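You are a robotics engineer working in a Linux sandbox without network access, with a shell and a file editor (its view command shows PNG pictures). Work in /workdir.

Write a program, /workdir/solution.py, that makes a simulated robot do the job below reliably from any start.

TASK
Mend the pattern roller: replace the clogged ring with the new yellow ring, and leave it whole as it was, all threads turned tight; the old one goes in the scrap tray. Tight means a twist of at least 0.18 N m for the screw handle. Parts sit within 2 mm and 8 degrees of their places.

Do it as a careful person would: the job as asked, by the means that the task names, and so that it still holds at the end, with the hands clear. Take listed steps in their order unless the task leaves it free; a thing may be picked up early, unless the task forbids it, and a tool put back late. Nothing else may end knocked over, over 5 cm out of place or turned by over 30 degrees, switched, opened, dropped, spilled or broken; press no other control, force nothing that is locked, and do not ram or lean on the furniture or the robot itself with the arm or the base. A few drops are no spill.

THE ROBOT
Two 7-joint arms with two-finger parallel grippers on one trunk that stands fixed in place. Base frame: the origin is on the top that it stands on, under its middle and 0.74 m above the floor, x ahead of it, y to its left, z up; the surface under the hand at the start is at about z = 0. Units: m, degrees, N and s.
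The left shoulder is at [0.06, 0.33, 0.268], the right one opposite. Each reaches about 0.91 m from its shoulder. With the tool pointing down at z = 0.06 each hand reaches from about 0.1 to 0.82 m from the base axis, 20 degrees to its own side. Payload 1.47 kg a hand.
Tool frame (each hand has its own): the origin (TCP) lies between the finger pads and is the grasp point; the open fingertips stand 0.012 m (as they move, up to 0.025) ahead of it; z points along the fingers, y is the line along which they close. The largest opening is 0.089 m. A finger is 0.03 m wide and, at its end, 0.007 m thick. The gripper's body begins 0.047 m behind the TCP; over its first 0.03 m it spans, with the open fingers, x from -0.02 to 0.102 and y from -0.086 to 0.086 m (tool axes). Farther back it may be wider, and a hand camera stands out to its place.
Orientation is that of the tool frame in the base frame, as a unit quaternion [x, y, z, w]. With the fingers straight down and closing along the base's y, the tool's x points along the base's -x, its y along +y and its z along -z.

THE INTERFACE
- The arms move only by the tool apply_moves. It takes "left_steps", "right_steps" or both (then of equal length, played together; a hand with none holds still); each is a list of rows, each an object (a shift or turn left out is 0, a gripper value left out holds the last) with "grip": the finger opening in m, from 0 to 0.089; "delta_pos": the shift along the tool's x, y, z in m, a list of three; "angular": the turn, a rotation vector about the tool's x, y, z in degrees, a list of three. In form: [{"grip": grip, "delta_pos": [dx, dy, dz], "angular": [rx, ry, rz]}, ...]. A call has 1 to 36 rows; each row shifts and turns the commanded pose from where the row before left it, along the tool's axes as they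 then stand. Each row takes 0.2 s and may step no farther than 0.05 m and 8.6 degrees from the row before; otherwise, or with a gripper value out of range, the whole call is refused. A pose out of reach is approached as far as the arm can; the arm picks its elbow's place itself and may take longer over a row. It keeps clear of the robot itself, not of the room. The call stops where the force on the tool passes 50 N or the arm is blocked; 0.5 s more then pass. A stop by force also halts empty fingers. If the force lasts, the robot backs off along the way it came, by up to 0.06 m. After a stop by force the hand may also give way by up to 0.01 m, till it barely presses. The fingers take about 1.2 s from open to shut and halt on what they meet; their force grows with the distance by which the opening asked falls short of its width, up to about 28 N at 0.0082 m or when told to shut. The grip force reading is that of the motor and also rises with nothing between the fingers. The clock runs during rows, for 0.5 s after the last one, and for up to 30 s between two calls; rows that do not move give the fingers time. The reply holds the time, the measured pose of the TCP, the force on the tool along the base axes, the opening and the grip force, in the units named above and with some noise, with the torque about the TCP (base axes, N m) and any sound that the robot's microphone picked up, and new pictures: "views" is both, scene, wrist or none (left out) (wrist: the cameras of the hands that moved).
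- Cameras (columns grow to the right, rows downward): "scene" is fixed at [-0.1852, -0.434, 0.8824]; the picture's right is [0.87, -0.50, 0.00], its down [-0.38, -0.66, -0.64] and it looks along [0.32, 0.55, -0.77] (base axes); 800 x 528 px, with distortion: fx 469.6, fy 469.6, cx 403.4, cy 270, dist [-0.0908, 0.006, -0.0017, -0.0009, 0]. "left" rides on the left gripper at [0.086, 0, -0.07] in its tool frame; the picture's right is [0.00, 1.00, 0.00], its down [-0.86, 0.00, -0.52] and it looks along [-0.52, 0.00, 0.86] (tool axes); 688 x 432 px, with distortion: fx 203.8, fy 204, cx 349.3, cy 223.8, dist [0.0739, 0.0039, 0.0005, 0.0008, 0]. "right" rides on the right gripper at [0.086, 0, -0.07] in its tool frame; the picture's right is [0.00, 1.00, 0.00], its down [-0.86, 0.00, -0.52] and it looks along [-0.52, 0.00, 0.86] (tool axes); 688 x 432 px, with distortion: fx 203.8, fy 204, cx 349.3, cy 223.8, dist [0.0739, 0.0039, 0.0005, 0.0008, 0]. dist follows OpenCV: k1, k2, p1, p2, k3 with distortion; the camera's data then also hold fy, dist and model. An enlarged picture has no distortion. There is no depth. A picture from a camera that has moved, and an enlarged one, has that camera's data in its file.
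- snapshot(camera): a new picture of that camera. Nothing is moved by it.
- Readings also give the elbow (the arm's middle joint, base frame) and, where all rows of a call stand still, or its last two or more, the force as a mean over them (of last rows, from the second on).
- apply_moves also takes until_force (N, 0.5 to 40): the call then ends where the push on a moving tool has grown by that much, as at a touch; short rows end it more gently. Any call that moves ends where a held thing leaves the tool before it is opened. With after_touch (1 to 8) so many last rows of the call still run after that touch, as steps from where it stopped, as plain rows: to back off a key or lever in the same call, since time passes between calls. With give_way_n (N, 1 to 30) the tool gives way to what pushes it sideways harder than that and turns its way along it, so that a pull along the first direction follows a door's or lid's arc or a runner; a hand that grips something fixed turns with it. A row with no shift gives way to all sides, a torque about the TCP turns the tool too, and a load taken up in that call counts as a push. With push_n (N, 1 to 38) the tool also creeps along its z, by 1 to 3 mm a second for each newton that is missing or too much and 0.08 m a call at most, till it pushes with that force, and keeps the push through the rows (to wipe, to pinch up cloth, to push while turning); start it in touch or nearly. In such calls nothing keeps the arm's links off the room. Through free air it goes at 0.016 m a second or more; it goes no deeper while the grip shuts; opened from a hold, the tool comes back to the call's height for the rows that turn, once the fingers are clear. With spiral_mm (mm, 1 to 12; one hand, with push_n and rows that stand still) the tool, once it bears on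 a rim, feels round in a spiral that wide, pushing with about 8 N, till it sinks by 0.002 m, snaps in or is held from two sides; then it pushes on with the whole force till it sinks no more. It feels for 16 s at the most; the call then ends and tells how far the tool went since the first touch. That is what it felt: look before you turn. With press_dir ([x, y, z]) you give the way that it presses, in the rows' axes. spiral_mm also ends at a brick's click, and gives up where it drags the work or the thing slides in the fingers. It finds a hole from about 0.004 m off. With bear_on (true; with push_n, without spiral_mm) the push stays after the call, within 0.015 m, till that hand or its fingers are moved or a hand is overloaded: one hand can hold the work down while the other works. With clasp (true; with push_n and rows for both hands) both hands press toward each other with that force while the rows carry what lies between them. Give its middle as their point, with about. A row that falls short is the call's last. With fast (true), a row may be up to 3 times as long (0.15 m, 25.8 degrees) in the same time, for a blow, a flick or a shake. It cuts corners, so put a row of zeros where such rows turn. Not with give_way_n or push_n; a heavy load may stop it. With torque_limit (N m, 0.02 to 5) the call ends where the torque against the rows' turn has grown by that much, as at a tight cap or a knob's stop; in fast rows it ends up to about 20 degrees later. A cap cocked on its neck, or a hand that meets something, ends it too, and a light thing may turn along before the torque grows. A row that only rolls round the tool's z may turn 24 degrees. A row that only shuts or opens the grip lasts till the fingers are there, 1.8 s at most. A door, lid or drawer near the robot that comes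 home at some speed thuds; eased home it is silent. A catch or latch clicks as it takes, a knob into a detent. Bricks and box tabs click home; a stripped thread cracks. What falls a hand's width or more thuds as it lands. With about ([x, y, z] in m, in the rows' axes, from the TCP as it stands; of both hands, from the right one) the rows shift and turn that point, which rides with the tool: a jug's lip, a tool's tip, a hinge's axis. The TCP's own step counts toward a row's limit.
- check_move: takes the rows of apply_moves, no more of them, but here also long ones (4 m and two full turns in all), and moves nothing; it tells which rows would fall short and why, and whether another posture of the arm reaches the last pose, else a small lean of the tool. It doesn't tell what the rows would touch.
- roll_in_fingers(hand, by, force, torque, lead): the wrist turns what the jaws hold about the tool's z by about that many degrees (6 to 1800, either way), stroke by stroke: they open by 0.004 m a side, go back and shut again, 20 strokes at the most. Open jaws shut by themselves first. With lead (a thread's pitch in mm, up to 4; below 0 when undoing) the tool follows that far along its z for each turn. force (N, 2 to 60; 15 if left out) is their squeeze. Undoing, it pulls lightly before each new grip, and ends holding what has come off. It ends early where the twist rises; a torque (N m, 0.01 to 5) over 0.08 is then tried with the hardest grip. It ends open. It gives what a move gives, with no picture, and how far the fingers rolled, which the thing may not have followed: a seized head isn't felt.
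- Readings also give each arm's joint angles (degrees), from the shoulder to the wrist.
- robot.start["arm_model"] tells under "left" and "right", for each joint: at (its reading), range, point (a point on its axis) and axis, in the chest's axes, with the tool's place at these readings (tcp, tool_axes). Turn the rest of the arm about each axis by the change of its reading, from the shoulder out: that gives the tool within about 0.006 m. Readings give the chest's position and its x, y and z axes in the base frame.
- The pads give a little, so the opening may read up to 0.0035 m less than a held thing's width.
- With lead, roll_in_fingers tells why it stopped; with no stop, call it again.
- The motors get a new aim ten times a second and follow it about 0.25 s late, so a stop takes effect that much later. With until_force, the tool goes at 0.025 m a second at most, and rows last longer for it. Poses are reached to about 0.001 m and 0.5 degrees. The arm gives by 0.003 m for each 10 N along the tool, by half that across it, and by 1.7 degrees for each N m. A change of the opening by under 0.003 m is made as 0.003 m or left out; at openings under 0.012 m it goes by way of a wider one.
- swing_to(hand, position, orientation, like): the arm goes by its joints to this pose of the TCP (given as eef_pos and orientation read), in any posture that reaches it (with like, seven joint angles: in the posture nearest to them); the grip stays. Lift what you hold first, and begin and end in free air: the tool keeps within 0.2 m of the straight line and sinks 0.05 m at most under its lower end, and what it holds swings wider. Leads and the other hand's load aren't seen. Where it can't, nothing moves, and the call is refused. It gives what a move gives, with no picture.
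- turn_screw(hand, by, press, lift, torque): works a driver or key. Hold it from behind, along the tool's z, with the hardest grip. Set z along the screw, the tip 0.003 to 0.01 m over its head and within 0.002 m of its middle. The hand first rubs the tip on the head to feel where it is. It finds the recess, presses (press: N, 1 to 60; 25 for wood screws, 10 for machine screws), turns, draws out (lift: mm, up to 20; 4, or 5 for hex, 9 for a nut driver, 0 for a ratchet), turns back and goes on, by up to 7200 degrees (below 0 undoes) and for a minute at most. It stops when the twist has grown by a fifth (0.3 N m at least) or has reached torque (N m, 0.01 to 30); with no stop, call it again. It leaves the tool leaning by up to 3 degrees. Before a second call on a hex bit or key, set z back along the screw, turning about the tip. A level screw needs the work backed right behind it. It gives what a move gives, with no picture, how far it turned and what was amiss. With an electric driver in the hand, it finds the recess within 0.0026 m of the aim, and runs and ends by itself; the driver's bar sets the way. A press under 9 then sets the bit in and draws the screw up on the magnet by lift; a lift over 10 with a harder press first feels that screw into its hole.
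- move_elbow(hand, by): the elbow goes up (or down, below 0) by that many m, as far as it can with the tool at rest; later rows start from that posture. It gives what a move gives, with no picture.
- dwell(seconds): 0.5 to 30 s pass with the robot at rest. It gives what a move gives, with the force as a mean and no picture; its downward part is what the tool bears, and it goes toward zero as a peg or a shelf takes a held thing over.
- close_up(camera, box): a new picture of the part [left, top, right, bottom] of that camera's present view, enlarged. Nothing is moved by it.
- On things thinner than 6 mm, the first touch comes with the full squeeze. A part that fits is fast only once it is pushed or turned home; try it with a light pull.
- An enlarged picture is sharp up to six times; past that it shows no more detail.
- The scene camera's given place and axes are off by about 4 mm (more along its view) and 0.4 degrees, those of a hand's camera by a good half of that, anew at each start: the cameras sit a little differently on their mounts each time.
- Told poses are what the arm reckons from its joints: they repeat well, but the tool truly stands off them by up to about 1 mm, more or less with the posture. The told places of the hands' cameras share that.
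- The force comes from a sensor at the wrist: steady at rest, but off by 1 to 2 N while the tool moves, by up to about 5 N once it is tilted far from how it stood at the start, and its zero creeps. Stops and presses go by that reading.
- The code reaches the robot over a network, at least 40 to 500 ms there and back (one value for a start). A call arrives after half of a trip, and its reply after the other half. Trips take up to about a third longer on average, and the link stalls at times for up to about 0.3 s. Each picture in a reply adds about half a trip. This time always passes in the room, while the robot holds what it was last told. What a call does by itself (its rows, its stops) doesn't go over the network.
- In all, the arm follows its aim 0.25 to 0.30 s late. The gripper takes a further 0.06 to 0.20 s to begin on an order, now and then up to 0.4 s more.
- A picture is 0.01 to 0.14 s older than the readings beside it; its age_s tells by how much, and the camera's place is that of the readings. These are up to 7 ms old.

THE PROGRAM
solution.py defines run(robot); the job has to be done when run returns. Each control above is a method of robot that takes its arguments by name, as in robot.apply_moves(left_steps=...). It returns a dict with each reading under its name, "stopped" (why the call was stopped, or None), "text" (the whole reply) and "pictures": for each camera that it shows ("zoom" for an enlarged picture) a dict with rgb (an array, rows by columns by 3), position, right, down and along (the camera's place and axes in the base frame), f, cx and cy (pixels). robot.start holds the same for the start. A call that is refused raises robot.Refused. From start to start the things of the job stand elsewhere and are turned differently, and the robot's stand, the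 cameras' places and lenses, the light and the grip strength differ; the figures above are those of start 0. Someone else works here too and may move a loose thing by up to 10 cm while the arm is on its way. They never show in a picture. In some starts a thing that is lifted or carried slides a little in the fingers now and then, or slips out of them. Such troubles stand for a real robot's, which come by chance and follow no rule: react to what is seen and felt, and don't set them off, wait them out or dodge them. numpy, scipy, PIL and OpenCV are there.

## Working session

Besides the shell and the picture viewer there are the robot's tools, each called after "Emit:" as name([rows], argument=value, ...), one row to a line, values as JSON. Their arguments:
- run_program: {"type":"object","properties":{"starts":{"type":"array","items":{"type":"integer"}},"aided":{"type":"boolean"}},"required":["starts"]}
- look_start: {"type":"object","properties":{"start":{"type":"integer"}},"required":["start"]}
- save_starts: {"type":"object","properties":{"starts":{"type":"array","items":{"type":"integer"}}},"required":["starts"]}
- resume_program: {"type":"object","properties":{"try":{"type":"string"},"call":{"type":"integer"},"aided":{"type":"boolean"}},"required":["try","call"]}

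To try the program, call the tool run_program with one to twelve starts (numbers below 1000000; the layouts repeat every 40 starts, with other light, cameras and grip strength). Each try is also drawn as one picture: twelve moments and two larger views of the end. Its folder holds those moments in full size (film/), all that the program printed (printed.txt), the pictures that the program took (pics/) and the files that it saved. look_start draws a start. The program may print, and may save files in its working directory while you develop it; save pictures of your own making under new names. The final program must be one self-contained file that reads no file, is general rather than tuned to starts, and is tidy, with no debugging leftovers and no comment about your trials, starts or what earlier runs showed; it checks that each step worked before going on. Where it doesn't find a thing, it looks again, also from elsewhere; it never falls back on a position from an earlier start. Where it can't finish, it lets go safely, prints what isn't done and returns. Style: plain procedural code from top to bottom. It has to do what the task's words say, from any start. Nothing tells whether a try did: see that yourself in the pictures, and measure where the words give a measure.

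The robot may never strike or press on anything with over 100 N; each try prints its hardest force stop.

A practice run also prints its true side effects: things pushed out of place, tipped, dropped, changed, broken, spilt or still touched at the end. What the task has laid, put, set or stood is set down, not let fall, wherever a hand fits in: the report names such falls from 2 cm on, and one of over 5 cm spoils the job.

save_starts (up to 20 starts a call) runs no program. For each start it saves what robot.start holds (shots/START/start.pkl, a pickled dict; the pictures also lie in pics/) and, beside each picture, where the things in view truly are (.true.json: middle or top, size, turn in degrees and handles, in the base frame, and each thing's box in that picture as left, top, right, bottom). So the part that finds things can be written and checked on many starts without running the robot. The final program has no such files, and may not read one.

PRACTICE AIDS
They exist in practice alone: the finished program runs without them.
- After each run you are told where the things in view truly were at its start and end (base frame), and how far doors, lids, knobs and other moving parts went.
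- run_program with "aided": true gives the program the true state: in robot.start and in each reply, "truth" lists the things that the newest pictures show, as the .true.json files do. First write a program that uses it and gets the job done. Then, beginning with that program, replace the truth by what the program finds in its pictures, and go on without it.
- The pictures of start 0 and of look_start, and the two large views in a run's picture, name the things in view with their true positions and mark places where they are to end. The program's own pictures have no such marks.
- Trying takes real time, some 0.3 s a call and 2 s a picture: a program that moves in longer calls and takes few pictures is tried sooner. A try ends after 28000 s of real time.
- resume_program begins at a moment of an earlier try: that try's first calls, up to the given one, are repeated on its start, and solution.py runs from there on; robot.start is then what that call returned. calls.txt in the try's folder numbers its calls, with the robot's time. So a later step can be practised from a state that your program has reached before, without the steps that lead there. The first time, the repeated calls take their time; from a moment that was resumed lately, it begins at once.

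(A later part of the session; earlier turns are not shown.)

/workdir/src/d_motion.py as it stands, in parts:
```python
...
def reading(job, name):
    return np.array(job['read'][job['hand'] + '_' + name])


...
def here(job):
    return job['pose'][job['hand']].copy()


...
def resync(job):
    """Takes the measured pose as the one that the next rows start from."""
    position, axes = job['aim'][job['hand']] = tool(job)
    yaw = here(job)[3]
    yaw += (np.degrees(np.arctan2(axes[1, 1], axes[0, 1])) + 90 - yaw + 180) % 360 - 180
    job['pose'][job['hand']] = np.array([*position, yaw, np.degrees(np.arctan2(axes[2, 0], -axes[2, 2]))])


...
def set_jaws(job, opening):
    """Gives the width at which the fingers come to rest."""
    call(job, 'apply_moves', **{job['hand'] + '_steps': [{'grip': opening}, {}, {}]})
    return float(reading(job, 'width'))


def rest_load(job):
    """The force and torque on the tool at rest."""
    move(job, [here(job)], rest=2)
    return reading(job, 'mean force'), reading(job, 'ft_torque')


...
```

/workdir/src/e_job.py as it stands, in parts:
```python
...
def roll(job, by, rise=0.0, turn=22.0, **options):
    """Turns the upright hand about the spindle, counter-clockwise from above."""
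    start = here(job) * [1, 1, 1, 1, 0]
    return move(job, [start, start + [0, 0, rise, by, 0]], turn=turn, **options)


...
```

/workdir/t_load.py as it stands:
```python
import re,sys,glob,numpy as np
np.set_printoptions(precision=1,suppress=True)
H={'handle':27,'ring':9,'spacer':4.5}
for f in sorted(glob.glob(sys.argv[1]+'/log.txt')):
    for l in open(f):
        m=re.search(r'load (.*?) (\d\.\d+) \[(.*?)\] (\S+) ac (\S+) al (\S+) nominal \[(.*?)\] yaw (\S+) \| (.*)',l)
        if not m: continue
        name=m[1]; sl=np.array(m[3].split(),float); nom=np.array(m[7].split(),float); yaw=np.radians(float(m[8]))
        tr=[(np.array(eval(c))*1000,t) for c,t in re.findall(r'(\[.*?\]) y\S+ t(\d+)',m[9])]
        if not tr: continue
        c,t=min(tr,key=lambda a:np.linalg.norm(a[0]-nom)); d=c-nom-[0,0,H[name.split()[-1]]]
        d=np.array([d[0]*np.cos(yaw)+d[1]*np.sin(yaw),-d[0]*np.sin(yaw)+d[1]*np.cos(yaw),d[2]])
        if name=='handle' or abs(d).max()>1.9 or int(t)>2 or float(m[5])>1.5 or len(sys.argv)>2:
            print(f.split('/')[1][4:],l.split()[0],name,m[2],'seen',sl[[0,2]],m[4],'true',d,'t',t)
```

Emit:
run_program(starts=[3,23,10,9,19,30,0,4,7,8,13,15], aided=true)

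```text
start 3: the program ran to its end; ended at 1064 s after 566 calls; force stops 0; side effects: none; picture: runs/017_start3/film.png
truly, at the start (base frame, m): green ring middle [0.08, 0.09, 0.071], turned -90.0 degrees; yellow ring middle [0.149, -0.03, 0.009], turned -127.0 degrees; blue ring middle [0.08, 0.09, 0.125], turned -90.0 degrees; red ring middle [0.08, 0.09, 0.152], turned -90.0 degrees; screw handle middle [0.08, 0.09, 0.188], turned -90.0 degrees; clogged ring middle [0.08, 0.09, 0.098], turned -90.0 degrees; scrap top [0.081, -0.144, 0.004], turned 99.0 degrees; pattern roller leaflet middle [0.321, 0.026, 0.133], turned -83.0 degrees
truly, at the end (base frame, m): green ring middle [0.08, 0.09, 0.071], turned -90.0 degrees; yellow ring middle [0.08, 0.091, 0.098], turned -71.0 degrees; blue ring middle [0.08, 0.091, 0.125], turned -89.0 degrees; red ring middle [0.08, 0.09, 0.152], turned -85.0 degrees; screw handle middle [0.143, 0.268, 0.016], turned 93.0 degrees; clogged ring middle [0.084, -0.14, 0.013], turned 36.0 degrees; scrap top [0.081, -0.144, 0.004], turned 99.0 degrees; pattern roller leaflet middle [0.321, 0.026, 0.133], turned -83.0 degrees; back cover middle [0.08, -0.8, 0.045], turned -90.0 degrees; journal leaflet middle [0.389, -0.8, 0.133], turned -90.0 degrees; roller spindle middle [0.08, 0.09, 0.091], turned -90.0 degrees; yellow page middle [0.12, -0.665, 0.018], turned -90.0 degrees; blue page middle [0.12, -0.575, 0.018], turned -90.0 degrees; spacer strip middle [-0.045, -0.675, 0.017], turned -90.0 degrees
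Looking again: the arm did not get through (None)
   at 350.2 [  0.071   0.2     0.206 -29.907  -0.008] None | [0.08, 0.09, 0.125] y-88.0 t0
Looking again: the arm did not get through (None)
   at 365.7 [  0.081   0.09    0.171 149.982   0.   ] None | [0.08, 0.09, 0.125] y-88.0 t0
Looking again: the handle slipped out of the fingers
   at 767.4 [  0.08    0.091   0.232 150.202   0.339] stopped in row 11 (right hand): the held thing left the tool; the commanded pose is now the measured one | [0.144, 0.246, 0.063] y160.0 t132
Looking again: neither hand can get at the handle
   at 813.6 [   0.3     0.1     0.38 -180.      0.  ] None | [0.143, 0.268, 0.016] y93.0 t94
Looking again: neither hand can get at the handle
   at 876.1 [   0.3     0.1     0.38 -180.      0.  ] None | [0.143, 0.268, 0.016] y93.0 t94
Looking again: neither hand can get at the handle
   at 935.9 [   0.3     0.1     0.38 -180.      0.  ] None | [0.143, 0.268, 0.016] y93.0 t94
Looking again: neither hand can get at the handle
   at 998.3 [   0.3     0.1     0.38 -180.      0.  ] None | [0.143, 0.268, 0.016] y93.0 t94
Looking again: neither hand can get at the handle
   at 1061.2 [   0.3     0.1     0.38 -180.      0.  ] None | [0.143, 0.268, 0.016] y93.0 t94
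Stopped: the handle could not be brought to the spindle
Not done: handle to the spindle

start 23: the program ran to its end; ended at 870 s after 541 calls; force stops 0; side effects: none; picture: runs/017_start23/film.png
truly, at the start (base frame, m): green ring middle [0.08, 0.09, 0.071], turned -90.0 degrees; yellow ring middle [0.146, -0.015, 0.009], turned -26.0 degrees; blue ring middle [0.08, 0.09, 0.125], turned -90.0 degrees; red ring middle [0.08, 0.09, 0.152], turned -90.0 degrees; screw handle middle [0.08, 0.09, 0.188], turned -90.0 degrees; clogged ring middle [0.08, 0.09, 0.098], turned -90.0 degrees; scrap top [0.108, -0.145, 0.004], turned 40.0 degrees; pattern roller leaflet middle [0.312, 0.154, 0.133], turned -91.0 degrees; green page middle [0.12, -0.485, 0.018], turned -90.0 degrees
truly, at the end (base frame, m): green ring middle [0.08, 0.09, 0.071], turned -89.0 degrees; yellow ring middle [0.079, 0.09, 0.098], turned 35.0 degrees; blue ring middle [0.08, 0.09, 0.125], turned -89.0 degrees; red ring middle [0.08, 0.09, 0.152], turned -87.0 degrees; screw handle middle [0.159, 0.25, 0.027], turned 63.0 degrees; clogged ring middle [0.106, -0.146, 0.013], turned -19.0 degrees; scrap top [0.108, -0.145, 0.004], turned 40.0 degrees; pattern roller leaflet middle [0.312, 0.154, 0.133], turned -91.0 degrees; back cover middle [0.08, -0.8, 0.045], turned -90.0 degrees; journal leaflet middle [0.389, -0.8, 0.133], turned -90.0 degrees; yellow page middle [0.12, -0.665, 0.018], turned -90.0 degrees; blue page middle [0.12, -0.575, 0.018], turned -90.0 degrees; spacer strip middle [-0.045, -0.675, 0.017], turned -90.0 degrees
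Looking again: the handle is no longer where it was
   at 618.2 [  0.152   0.184   0.102 150.204   0.   ] None | [0.159, 0.25, 0.027] y63.0 t0
Looking again: neither hand can get at the handle
   at 658.4 [   0.3     0.1     0.38 -180.      0.  ] None | [0.159, 0.25, 0.027] y63.0 t0
Looking again: neither hand can get at the handle
   at 710.8 [   0.3     0.1     0.38 -180.      0.  ] None | [0.159, 0.25, 0.027] y63.0 t0
Looking again: neither hand can get at the handle
   at 763.0 [   0.3     0.1     0.38 -180.      0.  ] None | [0.159, 0.25, 0.027] y63.0 t0
Looking again: neither hand can get at the handle
   at 815.0 [   0.3     0.1     0.38 -180.      0.  ] None | [0.159, 0.25, 0.027] y63.0 t0
Looking again: neither hand can get at the handle
   at 867.3 [   0.3     0.1     0.38 -180.      0.  ] None | [0.159, 0.25, 0.027] y63.0 t0
Stopped: the handle could not be brought to the spindle
Not done: handle to the spindle

start 10: the program ran to its end; ended at 1061 s after 778 calls; force stops 0; side effects: none; picture: runs/017_start10/film.png
truly, at the start (base frame, m): yellow ring middle [0.184, -0.015, 0.009], turned 117.0 degrees; spacer middle [0.08, 0.09, 0.111], turned -90.0 degrees; blue ring middle [0.08, 0.09, 0.125], turned -90.0 degrees; spacer middle [0.08, 0.09, 0.138], turned -90.0 degrees; red ring middle [0.08, 0.09, 0.152], turned -90.0 degrees; screw handle middle [0.08, 0.09, 0.188], turned -90.0 degrees; clogged ring middle [0.08, 0.09, 0.098], turned -90.0 degrees; scrap top [0.136, -0.119, 0.004], turned 180.0 degrees; pattern roller leaflet middle [0.378, 0.077, 0.133], turned -89.0 degrees
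truly, at the end (base frame, m): green ring middle [0.08, 0.091, 0.071], turned -90.0 degrees; yellow ring middle [0.08, 0.09, 0.098], turned 109.0 degrees; spacer middle [0.08, 0.09, 0.111], turned -88.0 degrees; blue ring middle [0.08, 0.09, 0.125], turned -88.0 degrees; spacer middle [0.144, 0.232, 0.005], turned 122.0 degrees; red ring middle [0.174, 0.169, 0.009], turned -88.0 degrees; screw handle middle [0.2, 0.096, 0.027], turned 60.0 degrees; clogged ring middle [0.138, -0.118, 0.013], turned -48.0 degrees; scrap top [0.136, -0.119, 0.004], turned 180.0 degrees; pattern roller leaflet middle [0.378, 0.077, 0.133], turned -89.0 degrees; back cover middle [0.08, -0.8, 0.045], turned -90.0 degrees; journal leaflet middle [0.389, -0.8, 0.133], turned -90.0 degrees; roller spindle middle [0.08, 0.09, 0.091], turned -90.0 degrees; yellow page middle [0.12, -0.665, 0.018], turned -90.0 degrees; blue page middle [0.12, -0.575, 0.018], turned -90.0 degrees; spacer strip middle [-0.045, -0.675, 0.017], turned -90.0 degrees
MISSED yellow ring 9.0 | [0.08, 0.09, 0.099] y110.0 t3
MISSED yellow ring 9.1 | [0.08, 0.092, 0.099] y110.0 t3
MISSED yellow ring 93.4 | [0.081, 0.087, 0.183] y110.0 t2
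MISSED yellow ring 9.1 | [0.078, 0.09, 0.099] y110.0 t3
MISSED yellow ring 9.6 | [0.082, 0.089, 0.099] y110.0 t3
MISSED yellow ring 8.8 | [0.079, 0.089, 0.099] y110.0 t2
MISSED yellow ring 11.2 | [0.082, 0.09, 0.099] y110.0 t1
MISSED yellow ring 51.7 | [0.08, 0.093, 0.139] y110.0 t1
MISSED yellow ring 79.6 | [0.081, 0.086, 0.167] y111.0 t1
MISSED yellow ring 11.3 | [0.078, 0.089, 0.099] y110.0 t1
MISSED yellow ring 79.7 | [0.084, 0.09, 0.167] y110.0 t1
SLID yellow ring 0.71 [-1.371 -0.    -9.36 ] 0.5 nominal [120.415 -15.49   69.7  ] yaw 120.0 | [0.121, -0.017, 0.067] y135.0 t3
Looking again: the yellow ring did not go onto the spindle
   at 585.4 [  0.123  -0.019   0.102 120.061  39.863] None | [0.121, -0.015, 0.009] y135.0 t0
Looking again: neither hand can get at the upper spacer
   at 752.6 [   0.3     0.1     0.38 -180.      0.  ] None | [0.08, 0.09, 0.111] y-88.0 t0 [0.144, 0.232, 0.005] y122.0 t0
Looking again: neither hand can get at the upper spacer
   at 813.2 [   0.3     0.1     0.38 -180.      0.  ] None | [0.08, 0.09, 0.111] y-88.0 t0 [0.144, 0.232, 0.005] y122.0 t0
Looking again: neither hand can get at the upper spacer
   at 872.3 [   0.3     0.1     0.38 -180.      0.  ] None | [0.08, 0.09, 0.111] y-88.0 t0 [0.144, 0.232, 0.005] y122.0 t0
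Looking again: neither hand can get at the upper spacer
   at 933.6 [   0.3     0.1     0.38 -180.      0.  ] None | [0.08, 0.09, 0.111] y-88.0 t0 [0.144, 0.232, 0.005] y122.0 t0
Looking again: neither hand can get at the upper spacer
   at 995.3 [   0.3     0.1     0.38 -180.      0.  ] None | [0.08, 0.09, 0.111] y-88.0 t0 [0.144, 0.232, 0.005] y122.0 t0
Looking again: neither hand can get at the upper spacer
   at 1055.8 [   0.3     0.1     0.38 -180.      0.  ] None | [0.08, 0.09, 0.111] y-88.0 t0 [0.144, 0.232, 0.005] y122.0 t0
Stopped: the upper spacer could not be brought to the spindle
Not done: upper spacer to the spindle
Not done: red ring to the spindle
Not done: handle to the spindle

start 9: the program ran to its end; ended at 828 s after 381 calls; force stops 0; side effects: none; picture: runs/017_start9/film.png
truly, at the start (base frame, m): green ring middle [0.13, 0.14, 0.071], turned -90.0 degrees; spacer middle [0.13, 0.14, 0.084], turned -90.0 degrees; yellow ring middle [0.089, 0.014, 0.009], turned -5.0 degrees; spacer middle [0.13, 0.14, 0.111], turned -90.0 degrees; blue ring middle [0.13, 0.14, 0.125], turned -90.0 degrees; spacer middle [0.13, 0.14, 0.138], turned -90.0 degrees; red ring middle [0.13, 0.14, 0.152], turned -90.0 degrees; screw handle middle [0.13, 0.14, 0.188], turned -90.0 degrees; clogged ring middle [0.13, 0.14, 0.098], turned -90.0 degrees; scrap top [0.08, -0.16, 0.004], turned -90.0 degrees; pattern roller leaflet middle [0.381, 0.123, 0.133], turned -95.0 degrees
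truly, at the end (base frame, m): green ring middle [0.13, 0.14, 0.071], turned -88.0 degrees; spacer middle [0.13, 0.14, 0.085], turned -88.0 degrees; yellow ring middle [0.089, 0.014, 0.009], turned -5.0 degrees; spacer middle [0.211, -0.056, 0.005], turned -87.0 degrees; blue ring middle [0.232, 0.12, 0.009], turned -28.0 degrees; spacer middle [0.175, -0.001, 0.005], turned -147.0 degrees; red ring middle [0.225, 0.199, 0.009], turned -88.0 degrees; screw handle middle [0.216, 0.056, 0.027], turned 90.0 degrees; clogged ring middle [0.076, -0.163, 0.013], turned -47.0 degrees; scrap top [0.08, -0.16, 0.004], turned -90.0 degrees; pattern roller leaflet middle [0.381, 0.123, 0.133], turned -95.0 degrees; roller spindle middle [0.13, 0.14, 0.091], turned -89.0 degrees; back cover middle [0.13, -0.75, 0.045], turned -90.0 degrees; yellow page middle [0.17, -0.615, 0.018], turned -90.0 degrees; journal leaflet middle [0.439, -0.75, 0.133], turned -90.0 degrees; spacer strip middle [0.005, -0.625, 0.017], turned -90.0 degrees
Looking again: neither hand can get at the yellow ring
   at 511.2 [   0.3     0.1     0.38 -180.      0.  ] None | [0.089, 0.014, 0.009] y-5.0 t0
Looking again: neither hand can get at the yellow ring
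   at 573.7 [   0.3     0.1     0.38 -180.      0.  ] None | [0.089, 0.014, 0.009] y-5.0 t0
Looking again: neither hand can get at the yellow ring
   at 636.0 [   0.3     0.1     0.38 -180.      0.  ] None | [0.089, 0.014, 0.009] y-5.0 t0
Looking again: neither hand can get at the yellow ring
   at 699.5 [   0.3     0.1     0.38 -180.      0.  ] None | [0.089, 0.014, 0.009] y-5.0 t0
Looking again: neither hand can get at the yellow ring
   at 762.2 [   0.3     0.1     0.38 -180.      0.  ] None | [0.089, 0.014, 0.009] y-5.0 t0
Looking again: neither hand can get at the yellow ring
   at 824.1 [   0.3     0.1     0.38 -180.      0.  ] None | [0.089, 0.014, 0.009] y-5.0 t0
Stopped: the yellow ring could not be brought to the spindle
Not done: yellow ring to the spindle
Not done: lower spacer to the spindle
Not done: blue ring to the spindle
Not done: upper spacer to the spindle
Not done: red ring to the spindle
Not done: handle to the spindle

start 19: the program ran to its end; ended at 877 s after 508 calls; force stops 0; side effects: none; picture: runs/017_start19/film.png
truly, at the start (base frame, m): green ring middle [0.13, 0.09, 0.071], turned -90.0 degrees; yellow ring middle [0.224, 0.155, 0.009], turned -106.0 degrees; blue ring middle [0.13, 0.09, 0.125], turned -90.0 degrees; red ring middle [0.13, 0.09, 0.152], turned -90.0 degrees; screw handle middle [0.13, 0.09, 0.188], turned -90.0 degrees; clogged ring middle [0.13, 0.09, 0.098], turned -90.0 degrees; scrap top [0.141, -0.175, 0.004], turned -107.0 degrees; pattern roller leaflet middle [0.416, 0.135, 0.133], turned -82.0 degrees
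truly, at the end (base frame, m): green ring middle [0.13, 0.09, 0.071], turned -93.0 degrees; yellow ring middle [0.13, 0.09, 0.098], turned -120.0 degrees; blue ring middle [0.131, 0.09, 0.125], turned -92.0 degrees; red ring middle [0.131, 0.09, 0.152], turned -93.0 degrees; screw handle middle [0.13, 0.09, 0.188], turned 18.0 degrees; clogged ring middle [0.141, -0.175, 0.013], turned -32.0 degrees; scrap top [0.141, -0.175, 0.004], turned -107.0 degrees; pattern roller leaflet middle [0.416, 0.135, 0.133], turned -82.0 degrees; arched tile middle [0.15, 0.65, 0.006], turned -110.0 degrees; square tile middle [0.07, 0.65, 0.006], turned -65.0 degrees; hangtag leaflet middle [0.439, 0.87, 0.133], turned -90.0 degrees; scrap tray middle [0.141, -0.175, 0.011], turned -107.0 degrees; triangular tile middle [0.152, 0.581, 0.006], turned -70.0 degrees; oval tile middle [0.07, 0.58, 0.006], turned -120.0 degrees
SLID clogged ring 0.67 [3.465 0.    5.307] -8.9 nominal [ 137.476 -174.029   74.407] yaw 165.0 | [0.137, -0.174, 0.083] y-32.0 t0
SLID handle 0.52 [-2.526 -0.    -5.46 ] -0.3 nominal [129.043  89.566 190.8  ] yaw 150.0 | [0.129, 0.089, 0.214] y60.0 t0
MISSED handle 8.4 | [0.128, 0.092, 0.201] y60.0 t0
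MISSED handle 8.2 | [0.126, 0.092, 0.201] y60.0 t0
tight 0.29 2202.679 | [0.13, 0.09, 0.188] y18.0 t0
The roller is mended: the yellow ring is in, the handle is tight, the clogged ring is in the tray.

start 30: the program ran to its end; ended at 720 s after 431 calls; force stops 0; side effects: none; picture: runs/017_start30/film.png
truly, at the start (base frame, m): green ring middle [0.18, 0.04, 0.071], turned -90.0 degrees; yellow ring middle [0.226, 0.138, 0.009], turned -154.0 degrees; blue ring middle [0.18, 0.04, 0.125], turned -90.0 degrees; red ring middle [0.18, 0.04, 0.152], turned -90.0 degrees; screw handle middle [0.18, 0.04, 0.188], turned -90.0 degrees; clogged ring middle [0.18, 0.04, 0.098], turned -90.0 degrees; scrap top [0.217, -0.123, 0.004], turned 39.0 degrees; pattern roller leaflet middle [0.446, -0.018, 0.133], turned -100.0 degrees; roller spindle middle [0.18, 0.04, 0.091], turned -90.0 degrees; scrap tray middle [0.217, -0.123, 0.011], turned 39.0 degrees
truly, at the end (base frame, m): green ring middle [0.18, 0.04, 0.071], turned -89.0 degrees; yellow ring middle [0.18, 0.039, 0.098], turned -105.0 degrees; spacer middle [0.18, 0.04, 0.111], turned -88.0 degrees; blue ring middle [0.146, 0.262, 0.009], turned -56.0 degrees; spacer middle [0.146, 0.16, 0.005], turned -88.0 degrees; red ring middle [0.279, -0.008, 0.009], turned -118.0 degrees; screw handle middle [0.297, 0.064, 0.027], turned 60.0 degrees; clogged ring middle [0.219, -0.121, 0.013], turned -92.0 degrees; scrap top [0.217, -0.123, 0.004], turned 39.0 degrees; pattern roller leaflet middle [0.446, -0.018, 0.133], turned -100.0 degrees; roller spindle middle [0.18, 0.04, 0.091], turned -90.0 degrees; back cover middle [0.18, -0.85, 0.045], turned -90.0 degrees; spacer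 strip middle [0.055, -0.725, 0.017], turned -90.0 degrees; yellow page middle [0.22, -0.715, 0.018], turned -90.0 degrees; spacer strip middle [0.055, -0.675, 0.017], turned -90.0 degrees; blue page middle [0.22, -0.625, 0.018], turned -90.0 degrees
Looking again: the fingers did not get round the blue ring
   at 470.7 [  0.182   0.223   0.038 180.229   0.115] stopped in row 9 (right hand): the force on the tool changed by as much as was asked; the commanded pose now lies on the row's line, as far along as the tool got | [0.146, 0.262, 0.009] y-56.0 t0
Looking again: neither hand can get at the blue ring
   at 510.7 [   0.3     0.1     0.38 -180.      0.  ] None | [0.146, 0.262, 0.009] y-56.0 t0
Looking again: neither hand can get at the blue ring
   at 563.1 [   0.3     0.1     0.38 -180.      0.  ] None | [0.146, 0.262, 0.009] y-56.0 t0
Looking again: neither hand can get at the blue ring
   at 614.7 [   0.3     0.1     0.38 -180.      0.  ] None | [0.146, 0.262, 0.009] y-56.0 t0
Looking again: neither hand can get at the blue ring
   at 666.2 [   0.3     0.1     0.38 -180.      0.  ] None | [0.146, 0.262, 0.009] y-56.0 t0
Looking again: neither hand can get at the blue ring
   at 717.3 [   0.3     0.1     0.38 -180.      0.  ] None | [0.146, 0.262, 0.009] y-56.0 t0
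Stopped: the blue ring could not be brought to the spindle
Not done: blue ring to the spindle
Not done: upper spacer to the spindle
Not done: red ring to the spindle
Not done: handle to the spindle

start 0: the program ran to its end; ended at 885 s after 531 calls; force stops 0; side effects: none; picture: runs/017_start0/film.png
truly, at the start (base frame, m): green ring middle [0.13, 0.14, 0.071], turned -90.0 degrees; yellow ring middle [0.201, -0.027, 0.009], turned -165.0 degrees; blue ring middle [0.13, 0.14, 0.125], turned -90.0 degrees; red ring middle [0.13, 0.14, 0.152], turned -90.0 degrees; screw handle middle [0.13, 0.14, 0.188], turned -90.0 degrees; clogged ring middle [0.13, 0.14, 0.098], turned -90.0 degrees; pattern roller leaflet middle [0.396, 0.269, 0.133], turned -71.0 degrees; roller spindle middle [0.13, 0.14, 0.091], turned -90.0 degrees; triangular tile middle [0.152, 0.631, 0.006], turned -70.0 degrees
truly, at the end (base frame, m): green ring middle [0.13, 0.14, 0.071], turned -93.0 degrees; yellow ring middle [0.13, 0.139, 0.098], turned 167.0 degrees; blue ring middle [0.13, 0.14, 0.125], turned -92.0 degrees; red ring middle [0.129, 0.14, 0.152], turned -93.0 degrees; screw handle middle [0.13, 0.14, 0.188], turned 20.0 degrees; clogged ring middle [0.073, -0.158, 0.013], turned -18.0 degrees; scrap top [0.08, -0.16, 0.004], turned -90.0 degrees; pattern roller leaflet middle [0.396, 0.269, 0.133], turned -71.0 degrees; oblong tile middle [0.15, 0.77, 0.006], turned -55.0 degrees; round tile middle [0.07, 0.77, 0.006], turned -90.0 degrees; arched tile middle [0.15, 0.7, 0.006], turned -110.0 degrees; jumbo hangtag middle [0.125, 0.92, 0.017], turned -90.0 degrees; square tile middle [0.07, 0.7, 0.006], turned -65.0 degrees; triangular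 tile middle [0.152, 0.631, 0.006], turned -70.0 degrees; oval tile middle [0.07, 0.63, 0.006], turned -120.0 degrees; scrap tray middle [0.08, -0.16, 0.011], turned -90.0 degrees
MISSED handle 9.9 | [0.127, 0.141, 0.201] y60.0 t0
MISSED handle 10.0 | [0.126, 0.142, 0.201] y60.0 t0
tight 0.63 2201.715 | [0.13, 0.14, 0.188] y20.0 t0
The roller is mended: the yellow ring is in, the handle is tight, the clogged ring is in the tray.

start 4: the program ran to its end; ended at 778 s after 483 calls; force stops 0; side effects: none; picture: runs/017_start4/film.png
truly, at the start (base frame, m): green ring middle [0.18, 0.14, 0.071], turned -90.0 degrees; yellow ring middle [0.245, 0.065, 0.009], turned 161.0 degrees; blue ring middle [0.18, 0.14, 0.125], turned -90.0 degrees; red ring middle [0.18, 0.14, 0.152], turned -90.0 degrees; screw handle middle [0.18, 0.14, 0.188], turned -90.0 degrees; clogged ring middle [0.18, 0.14, 0.098], turned -90.0 degrees; scrap top [0.249, -0.068, 0.004], turned -75.0 degrees; pattern roller leaflet middle [0.467, 0.192, 0.133], turned -81.0 degrees; triangular tile middle [0.202, 0.631, 0.006], turned -70.0 degrees; scrap tray middle [0.249, -0.068, 0.011], turned -75.0 degrees; roller spindle middle [0.18, 0.14, 0.091], turned -90.0 degrees; arched tile middle [0.2, 0.7, 0.006], turned -110.0 degrees
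truly, at the end (base frame, m): green ring middle [0.18, 0.14, 0.071], turned -93.0 degrees; yellow ring middle [0.18, 0.14, 0.098], turned 149.0 degrees; blue ring middle [0.18, 0.14, 0.125], turned -91.0 degrees; red ring middle [0.18, 0.14, 0.152], turned -88.0 degrees; screw handle middle [0.18, 0.14, 0.188], turned 41.0 degrees; clogged ring middle [0.248, -0.071, 0.013], turned -78.0 degrees; scrap top [0.249, -0.068, 0.004], turned -75.0 degrees; roller spindle middle [0.18, 0.14, 0.091], turned -93.0 degrees; scrap tray middle [0.249, -0.068, 0.011], turned -75.0 degrees; pattern roller leaflet middle [0.467, 0.192, 0.133], turned -81.0 degrees; oblong tile middle [0.2, 0.77, 0.006], turned -55.0 degrees; arched tile middle [0.2, 0.7, 0.006], turned -110.0 degrees; jumbo hangtag middle [0.175, 0.92, 0.017], turned -90.0 degrees; triangular tile middle [0.202, 0.631, 0.006], turned -70.0 degrees
tight 0.29 2179.01 | [0.18, 0.14, 0.188] y41.0 t0
The roller is mended: the yellow ring is in, the handle is tight, the clogged ring is in the tray.

start 7: the program ran to its end; ended at 846 s after 521 calls; force stops 0; side effects: none; picture: runs/017_start7/film.png
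truly, at the start (base frame, m): green ring middle [0.13, 0.14, 0.071], turned -90.0 degrees; yellow ring middle [0.184, -0.102, 0.009], turned -138.0 degrees; spacer middle [0.13, 0.14, 0.111], turned -90.0 degrees; blue ring middle [0.13, 0.14, 0.125], turned -90.0 degrees; spacer middle [0.13, 0.14, 0.138], turned -90.0 degrees; red ring middle [0.13, 0.14, 0.152], turned -90.0 degrees; screw handle middle [0.13, 0.14, 0.188], turned -90.0 degrees; clogged ring middle [0.13, 0.14, 0.098], turned -90.0 degrees; scrap top [0.08, -0.16, 0.004], turned -90.0 degrees; pattern roller leaflet middle [0.424, 0.135, 0.133], turned -83.0 degrees; roller spindle middle [0.13, 0.14, 0.091], turned -90.0 degrees; triangular tile middle [0.152, 0.631, 0.006], turned -70.0 degrees
truly, at the end (base frame, m): green ring middle [0.13, 0.14, 0.071], turned -93.0 degrees; yellow ring middle [0.131, 0.14, 0.098], turned -166.0 degrees; spacer middle [0.13, 0.141, 0.111], turned -94.0 degrees; blue ring middle [0.13, 0.141, 0.125], turned -89.0 degrees; spacer middle [0.131, 0.14, 0.138], turned -94.0 degrees; red ring middle [0.13, 0.141, 0.152], turned -95.0 degrees; screw handle middle [0.13, 0.14, 0.188], turned 14.0 degrees; clogged ring middle [0.08, -0.163, 0.013], turned -34.0 degrees; scrap top [0.08, -0.16, 0.004], turned -90.0 degrees; roller spindle middle [0.13, 0.14, 0.091], turned -93.0 degrees; pattern roller leaflet middle [0.424, 0.135, 0.133], turned -83.0 degrees; oblong tile middle [0.15, 0.77, 0.006], turned -55.0 degrees; round tile middle [0.07, 0.77, 0.006], turned -90.0 degrees; jumbo hangtag middle [0.125, 0.92, 0.017], turned -90.0 degrees; square tile middle [0.07, 0.7, 0.006], turned -65.0 degrees; triangular tile middle [0.152, 0.631, 0.006], turned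 -70.0 degrees
tight 0.31 2207.546 | [0.13, 0.14, 0.188] y14.0 t0
The roller is mended: the yellow ring is in, the handle is tight, the clogged ring is in the tray.

start 8: the program ran to its end; ended at 845 s after 501 calls; force stops 0; side effects: none; picture: runs/017_start8/film.png
truly, at the start (base frame, m): green ring middle [0.13, 0.14, 0.071], turned -90.0 degrees; yellow ring middle [0.221, 0.148, 0.009], turned 21.0 degrees; blue ring middle [0.13, 0.14, 0.125], turned -90.0 degrees; red ring middle [0.13, 0.14, 0.152], turned -90.0 degrees; screw handle middle [0.13, 0.14, 0.188], turned -90.0 degrees; clogged ring middle [0.13, 0.14, 0.098], turned -90.0 degrees; scrap top [0.08, -0.16, 0.004], turned -90.0 degrees; pattern roller leaflet middle [0.411, 0.228, 0.133], turned -97.0 degrees; roller spindle middle [0.13, 0.14, 0.091], turned -90.0 degrees
truly, at the end (base frame, m): green ring middle [0.13, 0.14, 0.071], turned -93.0 degrees; yellow ring middle [0.13, 0.14, 0.098], turned 34.0 degrees; blue ring middle [0.13, 0.14, 0.125], turned -93.0 degrees; red ring middle [0.13, 0.14, 0.152], turned -94.0 degrees; screw handle middle [0.13, 0.14, 0.188], turned 28.0 degrees; clogged ring middle [0.079, -0.159, 0.013], turned -18.0 degrees; scrap top [0.08, -0.16, 0.004], turned -90.0 degrees; roller spindle middle [0.13, 0.14, 0.091], turned -93.0 degrees; pattern roller leaflet middle [0.411, 0.228, 0.133], turned -97.0 degrees; oblong tile middle [0.15, 0.77, 0.006], turned -55.0 degrees; round tile middle [0.07, 0.77, 0.006], turned -90.0 degrees; arched tile middle [0.15, 0.7, 0.006], turned -110.0 degrees; jumbo hangtag middle [0.125, 0.92, 0.017], turned -90.0 degrees; square tile middle [0.07, 0.7, 0.006], turned -65.0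 degrees; triangular tile middle [0.152, 0.631, 0.006], turned -70.0 degrees; oval tile middle [0.07, 0.63, 0.006], turned -120.0 degrees
tight 0.51 2194.798 | [0.13, 0.14, 0.188] y28.0 t0
The roller is mended: the yellow ring is in, the handle is tight, the clogged ring is in the tray.

start 13: the program ran to its end; ended at 814 s after 514 calls; force stops 0; side effects: none; picture: runs/017_start13/film.png
truly, at the start (base frame, m): green ring middle [0.18, 0.09, 0.071], turned -90.0 degrees; yellow ring middle [0.29, -0.003, 0.009], turned 81.0 degrees; blue ring middle [0.18, 0.09, 0.125], turned -90.0 degrees; red ring middle [0.18, 0.09, 0.152], turned -90.0 degrees; screw handle middle [0.18, 0.09, 0.188], turned -90.0 degrees; clogged ring middle [0.18, 0.09, 0.098], turned -90.0 degrees; scrap top [0.2, -0.123, 0.004], turned -57.0 degrees; pattern roller leaflet middle [0.45, -0.028, 0.133], turned -89.0 degrees; scrap tray middle [0.2, -0.123, 0.011], turned -57.0 degrees
truly, at the end (base frame, m): green ring middle [0.18, 0.09, 0.071], turned -93.0 degrees; yellow ring middle [0.18, 0.089, 0.098], turned 96.0 degrees; blue ring middle [0.181, 0.09, 0.125], turned -87.0 degrees; red ring middle [0.18, 0.09, 0.152], turned -63.0 degrees; screw handle middle [0.18, 0.09, 0.188], turned 40.0 degrees; clogged ring middle [0.198, -0.122, 0.013], turned -62.0 degrees; scrap top [0.2, -0.123, 0.004], turned -57.0 degrees; jumbo hangtag middle [0.175, 0.87, 0.017], turned -90.0 degrees; round tile middle [0.12, 0.72, 0.006], turned -90.0 degrees; oblong tile middle [0.2, 0.72, 0.006], turned -55.0 degrees; pattern roller leaflet middle [0.45, -0.028, 0.133], turned -89.0 degrees; scrap tray middle [0.2, -0.123, 0.011], turned -57.0 degrees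; square tile middle [0.12, 0.65, 0.006], turned -65.0 degrees; arched tile middle [0.2, 0.65, 0.006], turned -110.0 degrees; oval tile middle [0.12, 0.58, 0.006], turned -120.0 degrees; triangular tile middle [0.202, 0.581, 0.006], turned -70.0 degrees
Looking again: the red ring is no longer where it was
   at 539.1 [  0.28    0.12    0.086 149.982   0.   ] None | [0.28, 0.061, 0.009] y-87.0 t0
tight 0.34 2179.656 | [0.18, 0.09, 0.188] y40.0 t0
The roller is mended: the yellow ring is in, the handle is tight, the clogged ring is in the tray.

start 15: the program ran to its end; ended at 851 s after 494 calls; force stops 0; side effects: none; picture: runs/017_start15/film.png
truly, at the start (base frame, m): green ring middle [0.18, 0.09, 0.071], turned -90.0 degrees; yellow ring middle [0.278, 0.061, 0.009], turned -37.0 degrees; blue ring middle [0.18, 0.09, 0.125], turned -90.0 degrees; red ring middle [0.18, 0.09, 0.152], turned -90.0 degrees; screw handle middle [0.18, 0.09, 0.188], turned -90.0 degrees; clogged ring middle [0.18, 0.09, 0.098], turned -90.0 degrees; scrap top [0.252, -0.095, 0.004], turned 76.0 degrees; pattern roller leaflet middle [0.477, -0.025, 0.133], turned -99.0 degrees; roller spindle middle [0.18, 0.09, 0.091], turned -90.0 degrees; scrap tray middle [0.252, -0.095, 0.011], turned 76.0 degrees
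truly, at the end (base frame, m): green ring middle [0.18, 0.09, 0.071], turned -93.0 degrees; yellow ring middle [0.18, 0.09, 0.098], turned -35.0 degrees; blue ring middle [0.18, 0.09, 0.125], turned -92.0 degrees; red ring middle [0.18, 0.09, 0.152], turned -93.0 degrees; screw handle middle [0.18, 0.09, 0.188], turned 39.0 degrees; clogged ring middle [0.25, -0.089, 0.013], turned -93.0 degrees; scrap top [0.252, -0.095, 0.004], turned 76.0 degrees; roller spindle middle [0.18, 0.09, 0.091], turned -93.0 degrees; jumbo hangtag middle [0.175, 0.87, 0.017], turned -90.0 degrees; round tile middle [0.12, 0.72, 0.006], turned -90.0 degrees; oblong tile middle [0.2, 0.72, 0.006], turned -55.0 degrees; scrap tray middle [0.252, -0.095, 0.011], turned 76.0 degrees; square tile middle [0.12, 0.65, 0.006], turned -65.0 degrees; arched tile middle [0.2, 0.65, 0.006], turned -110.0 degrees; pattern roller leaflet middle [0.477, -0.025, 0.133], turned -99.0 degrees; oval tile middle [0.12, 0.58, 0.006], turned -120.0 degrees
tight 0.33 2179.849 | [0.18, 0.09, 0.188] y39.0 t0
The roller is mended: the yellow ring is in, the handle is tight, the clogged ring is in the tray.
```

```bash
cd /workdir; for s in 0 8 19 7; do echo "== $s"; grep -E "tight" runs/017_start$s/log.txt | awk '{printf "%s %s %s; ", $1,$4,$5} END {print ""}'; done; sed -n 8,24p runs/017_start3/log.txt | cut -c1-170; python t_load.py 'runs/017_start*'
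```

```text
== 0
804s 2155.715 0.07; 807s 2157.715 0.08; 816s 2159.715 0.08; 818s 2161.715 0.09; 820s 2163.715 0.1; 823s 2165.715 0.14; 825s 2167.715 0.12; 828s 2169.715 0.17; 830s 2171.715 0.16; 832s 2173.715 0.18; 835s 2175.715 0.24; 837s 2177.715 0.18; 840s 2179.715 0.23; 842s 2181.715 0.24; 844s 2183.715 0.24; 847s 2185.715 0.25; 849s 2187.715 0.23; 852s 2189.715 0.51; 854s 2191.715 0.23; 856s 2193.715 0.22; 859s 2195.715 0.35; 861s 2197.715 0.22; 864s 2199.715 0.27; 866s 2201.715 0.63; 869s 0.63 2201.715; 
== 8
789s 2162.798 0.04; 791s 2164.798 0.08; 794s 2166.798 0.09; 796s 2168.798 0.09; 798s 2170.798 0.1; 801s 2172.798 0.12; 803s 2174.798 0.15; 805s 2176.798 0.18; 808s 2178.798 0.19; 810s 2180.798 0.17; 812s 2182.798 0.27; 815s 2184.798 0.16; 817s 2186.798 0.4; 820s 2188.798 0.25; 822s 2190.798 0.23; 824s 2192.798 0.34; 827s 2194.798 0.51; 830s 0.51 2194.798; 
== 19
812s 2164.679 0.09; 814s 2166.679 0.09; 816s 2168.679 0.1; 819s 2170.679 0.11; 821s 2172.679 0.13; 824s 2174.679 0.12; 826s 2176.679 0.23; 828s 2178.679 0.16; 831s 2180.679 0.2; 833s 2182.679 0.2; 836s 2184.679 0.26; 838s 2186.679 0.22; 840s 2188.679 0.21; 843s 2190.679 0.23; 845s 2192.679 0.21; 848s 2194.679 0.23; 850s 2196.679 0.22; 852s 2198.679 0.22; 855s 2200.679 0.26; 857s 2202.679 0.29; 861s 0.29 2202.679; 
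== 7
774s 2159.546 0.09; 776s 2161.546 0.11; 778s 2163.546 0.11; 780s 2165.546 0.09; 783s 2167.546 0.16; 785s 2169.546 0.12; 787s 2171.546 0.18; 790s 2173.546 0.16; 792s 2175.546 0.14; 794s 2177.546 0.21; 796s 2179.546 0.2; 799s 2181.546 0.19; 801s 2183.546 0.18; 803s 2185.546 0.24; 805s 2187.546 0.2; 808s 2189.546 0.22; 810s 2191.546 0.18; 812s 2193.546 0.2; 814s 2195.546 0.2; 817s 2197.546 0.22; 819s 2199.546 0.22; 821s 2201.546 0.29; 823s 2203.546 0.25; 826s 2205.546 0.33; 828s 2207.546 0.31; 831s 0.31 2207.546; 
250s #116 handle weighs 1.11 180 | [0.081, 0.09, 0.205] y90.0 t1
258s #122 load handle 0.48 [-2.957 -0.    -1.166] 1.0 ac 0.7 al 3.1 nominal [135.807 199.225  69.5  ] yaw 180.0 | [0.135, 0.199, 0.097] y90.0 t0
264s #124 set down handle -0.4 | [0.135, 0.199, 0.027] y90.0 t0
274s #131 measure red ring 0.55 [ 79.454  91.171 143.   ] | [0.08, 0.09, 0.152] y-87.0 t0
296s #143 load red ring 0.72 [-1.548 -0.    -2.079] 0.8 ac 0.5 al 2.5 nominal [167.816  47.376  71.2  ] yaw 210.0 | [0.168, 0.047, 0.08] y-28.0 t0
301s #145 set down red ring 0.2 | [0.168, 0.047, 0.009] y-27.0 t0
312s #152 measure upper spacer 0.61 [ 80.083  91.301 134.   ] | [0.08, 0.09, 0.138] y-88.0 t0
337s #167 load upper spacer 0.52 [-1.329  0.    -2.209] 1.2 ac 0.6 al 2.5 nominal [ 72.211 199.764  70.3  ] yaw -30.0 | [0.071, 0.2, 0.075] y92.0 t0
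342s #169 set down upper spacer -0.7 | [0.071, 0.2, 0.005] y105.0 t0
350s #175    at 350.2 [  0.071   0.2     0.206 -29.907  -0.008] None | [0.08, 0.09, 0.125] y-88.0 t0
366s #196    at 365.7 [  0.081   0.09    0.171 149.982   0.   ] None | [0.08, 0.09, 0.125] y-88.0 t0
389s #214 find handle 0.92 [0.136 0.202] | [0.135, 0.199, 0.027] y90.0 t0
389s #214 find red ring 1.0 [0.166 0.046] | [0.168, 0.047, 0.009] y-27.0 t0
389s #214 find upper spacer 0.89 [0.074 0.198] | [0.071, 0.2, 0.005] y105.0 t0
389s #214 find yellow ring 1.0 [ 0.148 -0.028] | [0.149, -0.03, 0.009] y-127.0 t0
396s #218 measure blue ring 0.39 [ 79.519  91.323 116.   ] | [0.08, 0.09, 0.125] y-88.0 t0
401s #223 measure blue ring 0.4 [ 79.584  91.41  116.   ] | [0.08, 0.09, 0.125] y-88.0 t0
start0 236s handle 0.49 seen [-2.8 -1.5] -0.9 true [ 0.1 -0.9  0.6] t 0
start0 625s handle 0.5 seen [-1.5 -1.1] 0.8 true [ 0.6 -0.3  0.3] t 0
start10 235s handle 0.5 seen [-3.2 -1.1] -0.3 true [-0.3  0.3  0.3] t 1
start10 444s yellow ring 0.76 seen [-1.4 -3.1] 1.4 true [-1.7 -0.3 -4.5] t 3
start10 578s yellow ring 0.71 seen [-1.4 -9.4] 0.5 true [ -1.6   0.2 -11.7] t 3
start10 632s yellow ring 0.7 seen [0.4 0.6] -5.9 true [-0.8  1.1 -2.1] t 3
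start13 219s handle 0.56 seen [-2.6 -1.5] -0.5 true [0.3 0.5 0.4] t 0
start13 381s clogged ring 0.69 seen [2.  0.7] -3.6 true [ 0.4 -0.2 -0.3] t 0
start13 613s handle 0.52 seen [-3.  -0.9] 1.2 true [-0.1  0.5  0.4] t 0
start15 238s handle 0.5 seen [-2.6 -1.2] 0.0 true [-0.9  0.8  0.1] t 0
start15 632s handle 0.48 seen [-2.4 -0.8] 1.5 true [-0.5 -0.8 -0.2] t 0
start19 240s handle 0.47 seen [-1.9 -1.9] -1.1 true [0.6 0.3 0.6] t 0
start19 409s clogged ring 0.67 seen [3.5 5.3] -8.9 true [ 0.5  0.1 -0.4] t 0
start19 626s handle 0.52 seen [-2.5 -5.5] -0.3 true [-0.2  0.5 -3.8] t 0
start23 229s handle 0.42 seen [-3.2 -0.8] 1.1 true [ 0.4 -0.1  0.2] t 0
start3 258s handle 0.48 seen [-3.  -1.2] 1.0 true [0.8 0.2 0.5] t 0
start30 219s handle 0.5 seen [-2.3 -0.3] 1.4 true [-0.5  0.2  0.6] t 0
start4 226s handle 0.42 seen [-2.6 -1. ] 0.7 true [-1.2  0.6  0.8] t 1
start4 581s handle 0.44 seen [-1.5 -0.6] 1.5 true [ 0.4 -0.4  0. ] t 0
start7 226s handle 0.61 seen [-1.6 -1.3] 1.1 true [ 2.1  0.  -0.2] t 0
start7 611s handle 0.57 seen [-2.6 -0.9] 1.2 true [0.5 0.5 0. ] t 0
start8 232s handle 0.54 seen [-2.9 -1.2] -0.6 true [-1.4 -0.  -0.1] t 1
start8 623s handle 0.54 seen [-2.4 -1.3] 0.3 true [-0.2  0.9 -0.3] t 0
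start9 269s handle 0.47 seen [-3.  -0.9] 0.9 true [0.1 0.3 0.3] t 0
```

```bash
cd /workdir && grep -E "tight" runs/017_start4/log.txt | head -3; awk '$2>700 && $2<730' runs/017_start4/calls.txt | tr '\n' ';'; cat > src/x_probe.py <<'E'

def run(robot):
    np.set_printoptions(precision=2, suppress=True)
    job = dict(robot=robot, read=dict(robot.start), aim={}, pose={}, hand='right', side=1)
    job['pose']['right'] = np.array([0, 0, 0, 90.0, 0]); resync(job)
    def true():
        r = robot.snapshot(camera='right')
        return [t['yaw'] for t in r['truth'] if t['name'] in ('screw handle', 'red ring')]
    def twists(n=4):
        return np.array([rest_load(job)[1][2] for _ in range(n)])
    print(here(job), true())
    for limit in (0.1, 0.15, 0.2, 0.25, 0.3, 0.35, 0.4, 0.5, 0.6, 0.8):
        set_jaws(job, 0.04); resync(job)
        zero = twists(2)
        if here(job)[3] < 40: roll(job, 90)
        w = set_jaws(job, 0.0)
        y0 = here(job)[3]
        stopped = roll(job, -34, turn=1.0, torque_limit=limit)
        text = job['read']['text']
        print(limit, bool(stopped), round(y0 - here(job)[3], 1), zero, twists(), true(), reading(job, 'width'), text[text.find('sound'):][:60] if 'sound' in text else '')
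E
sed -n '/^def roll/,/^def new_grip/p' src/e_job.py | head -5 > /tmp/roll.py; cat src/a_head.py src/b_fit.py src/c_find.py src/d_motion.py /tmp/roll.py src/x_probe.py > solution.py; python -m py_compile solution.py
```

```text
731s #440   tighten 2157.01 0.05 | [0.176, 0.141, 0.188] y61.0 t1
739s #445   tighten 2159.01 0.0 | [0.18, 0.139, 0.188] y60.0 t0
741s #447   tighten 2161.01 0.05 | [0.18, 0.14, 0.188] y58.0 t0
432 702.4 s apply_moves;433 708.0 s apply_moves;434 709.6 s apply_moves;435 712.4 s apply_moves;436 714.1 s apply_moves;437 721.9 s apply_moves;438 728.9 s apply_moves;439 729.9 s apply_moves;
```

Emit:
resume_program(try="017_start4", call=439, aided=true)

```text
start 4: the program ran to its end; ended at 913 s after 105 calls; force stops 0; side effects: pr handle is still touched; picture: runs/018_start4/film.png
truly, at the start (base frame, m): green ring middle [0.18, 0.14, 0.071], turned -90.0 degrees; yellow ring middle [0.245, 0.065, 0.009], turned 161.0 degrees; blue ring middle [0.18, 0.14, 0.125], turned -90.0 degrees; red ring middle [0.18, 0.14, 0.152], turned -90.0 degrees; screw handle middle [0.18, 0.14, 0.188], turned -90.0 degrees; clogged ring middle [0.18, 0.14, 0.098], turned -90.0 degrees; scrap top [0.249, -0.068, 0.004], turned -75.0 degrees; pattern roller leaflet middle [0.467, 0.192, 0.133], turned -81.0 degrees; triangular tile middle [0.202, 0.631, 0.006], turned -70.0 degrees; scrap tray middle [0.249, -0.068, 0.011], turned -75.0 degrees; roller spindle middle [0.18, 0.14, 0.091], turned -90.0 degrees; arched tile middle [0.2, 0.7, 0.006], turned -110.0 degrees
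truly, at the end (base frame, m): green ring middle [0.18, 0.14, 0.071], turned -94.0 degrees; yellow ring middle [0.18, 0.139, 0.098], turned 148.0 degrees; blue ring middle [0.18, 0.139, 0.125], turned -93.0 degrees; red ring middle [0.179, 0.139, 0.152], turned -90.0 degrees; screw handle middle [0.18, 0.14, 0.188], turned -15.0 degrees; clogged ring middle [0.248, -0.071, 0.013], turned -78.0 degrees; scrap top [0.249, -0.068, 0.004], turned -75.0 degrees; roller spindle middle [0.18, 0.14, 0.091], turned -94.0 degrees; scrap tray middle [0.249, -0.068, 0.011], turned -75.0 degrees; pattern roller leaflet middle [0.467, 0.192, 0.133], turned -81.0 degrees; oblong tile middle [0.2, 0.77, 0.006], turned -55.0 degrees; arched tile middle [0.2, 0.7, 0.006], turned -110.0 degrees; jumbo hangtag middle [0.175, 0.92, 0.017], turned -90.0 degrees; triangular tile middle [0.202, 0.631, 0.006], turned -70.0 degrees
[  0.18   0.14   0.2  -28.71   0.22] [-85.0, 61.0]
0.1 True 2.6 [-0.01 -0.01] [0.04 0.04 0.03 0.03] [-87.0, 59.0] 0.0239 
0.15 False 34.0 [-0.01 -0.02] [0.2  0.2  0.17 0.17] [-88.0, 25.0] 0.0239 
0.2 True -0.1 [-0.01 -0.02] [-0.02 -0.01 -0.01 -0.01] [-88.0, 25.0] 0.0239 
0.25 False 34.0 [-0.02 -0.02] [0.45 0.43 0.34 0.34] [-89.0, -2.0] 0.0256 
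0.3 False 34.0 [-0.02 -0.02] [0.26 0.2  0.2  0.16] [-89.0, -8.0] 0.0288 
0.35 False 34.0 [-0.02 -0.02] [ 0.   -0.01  0.01 -0.01] [-89.0, -8.0] 0.0279 
0.4 True 21.8 [-0.02 -0.03] [0.12 0.09 0.12 0.09] [-89.0, -8.0] 0.0239 
0.5 False 34.0 [-0.02 -0.01] [0.28 0.25 0.21 0.26] [-89.0, -13.0] 0.0288 
0.6 False 34.0 [-0.02 -0.02] [0.22 0.17 0.08 0.11] [-89.0, -14.0] 0.0283 
0.8 False 34.0 [-0.01 -0.01] [0.66 0.61 0.57 0.51] [-90.0, -15.0] 0.0252
```

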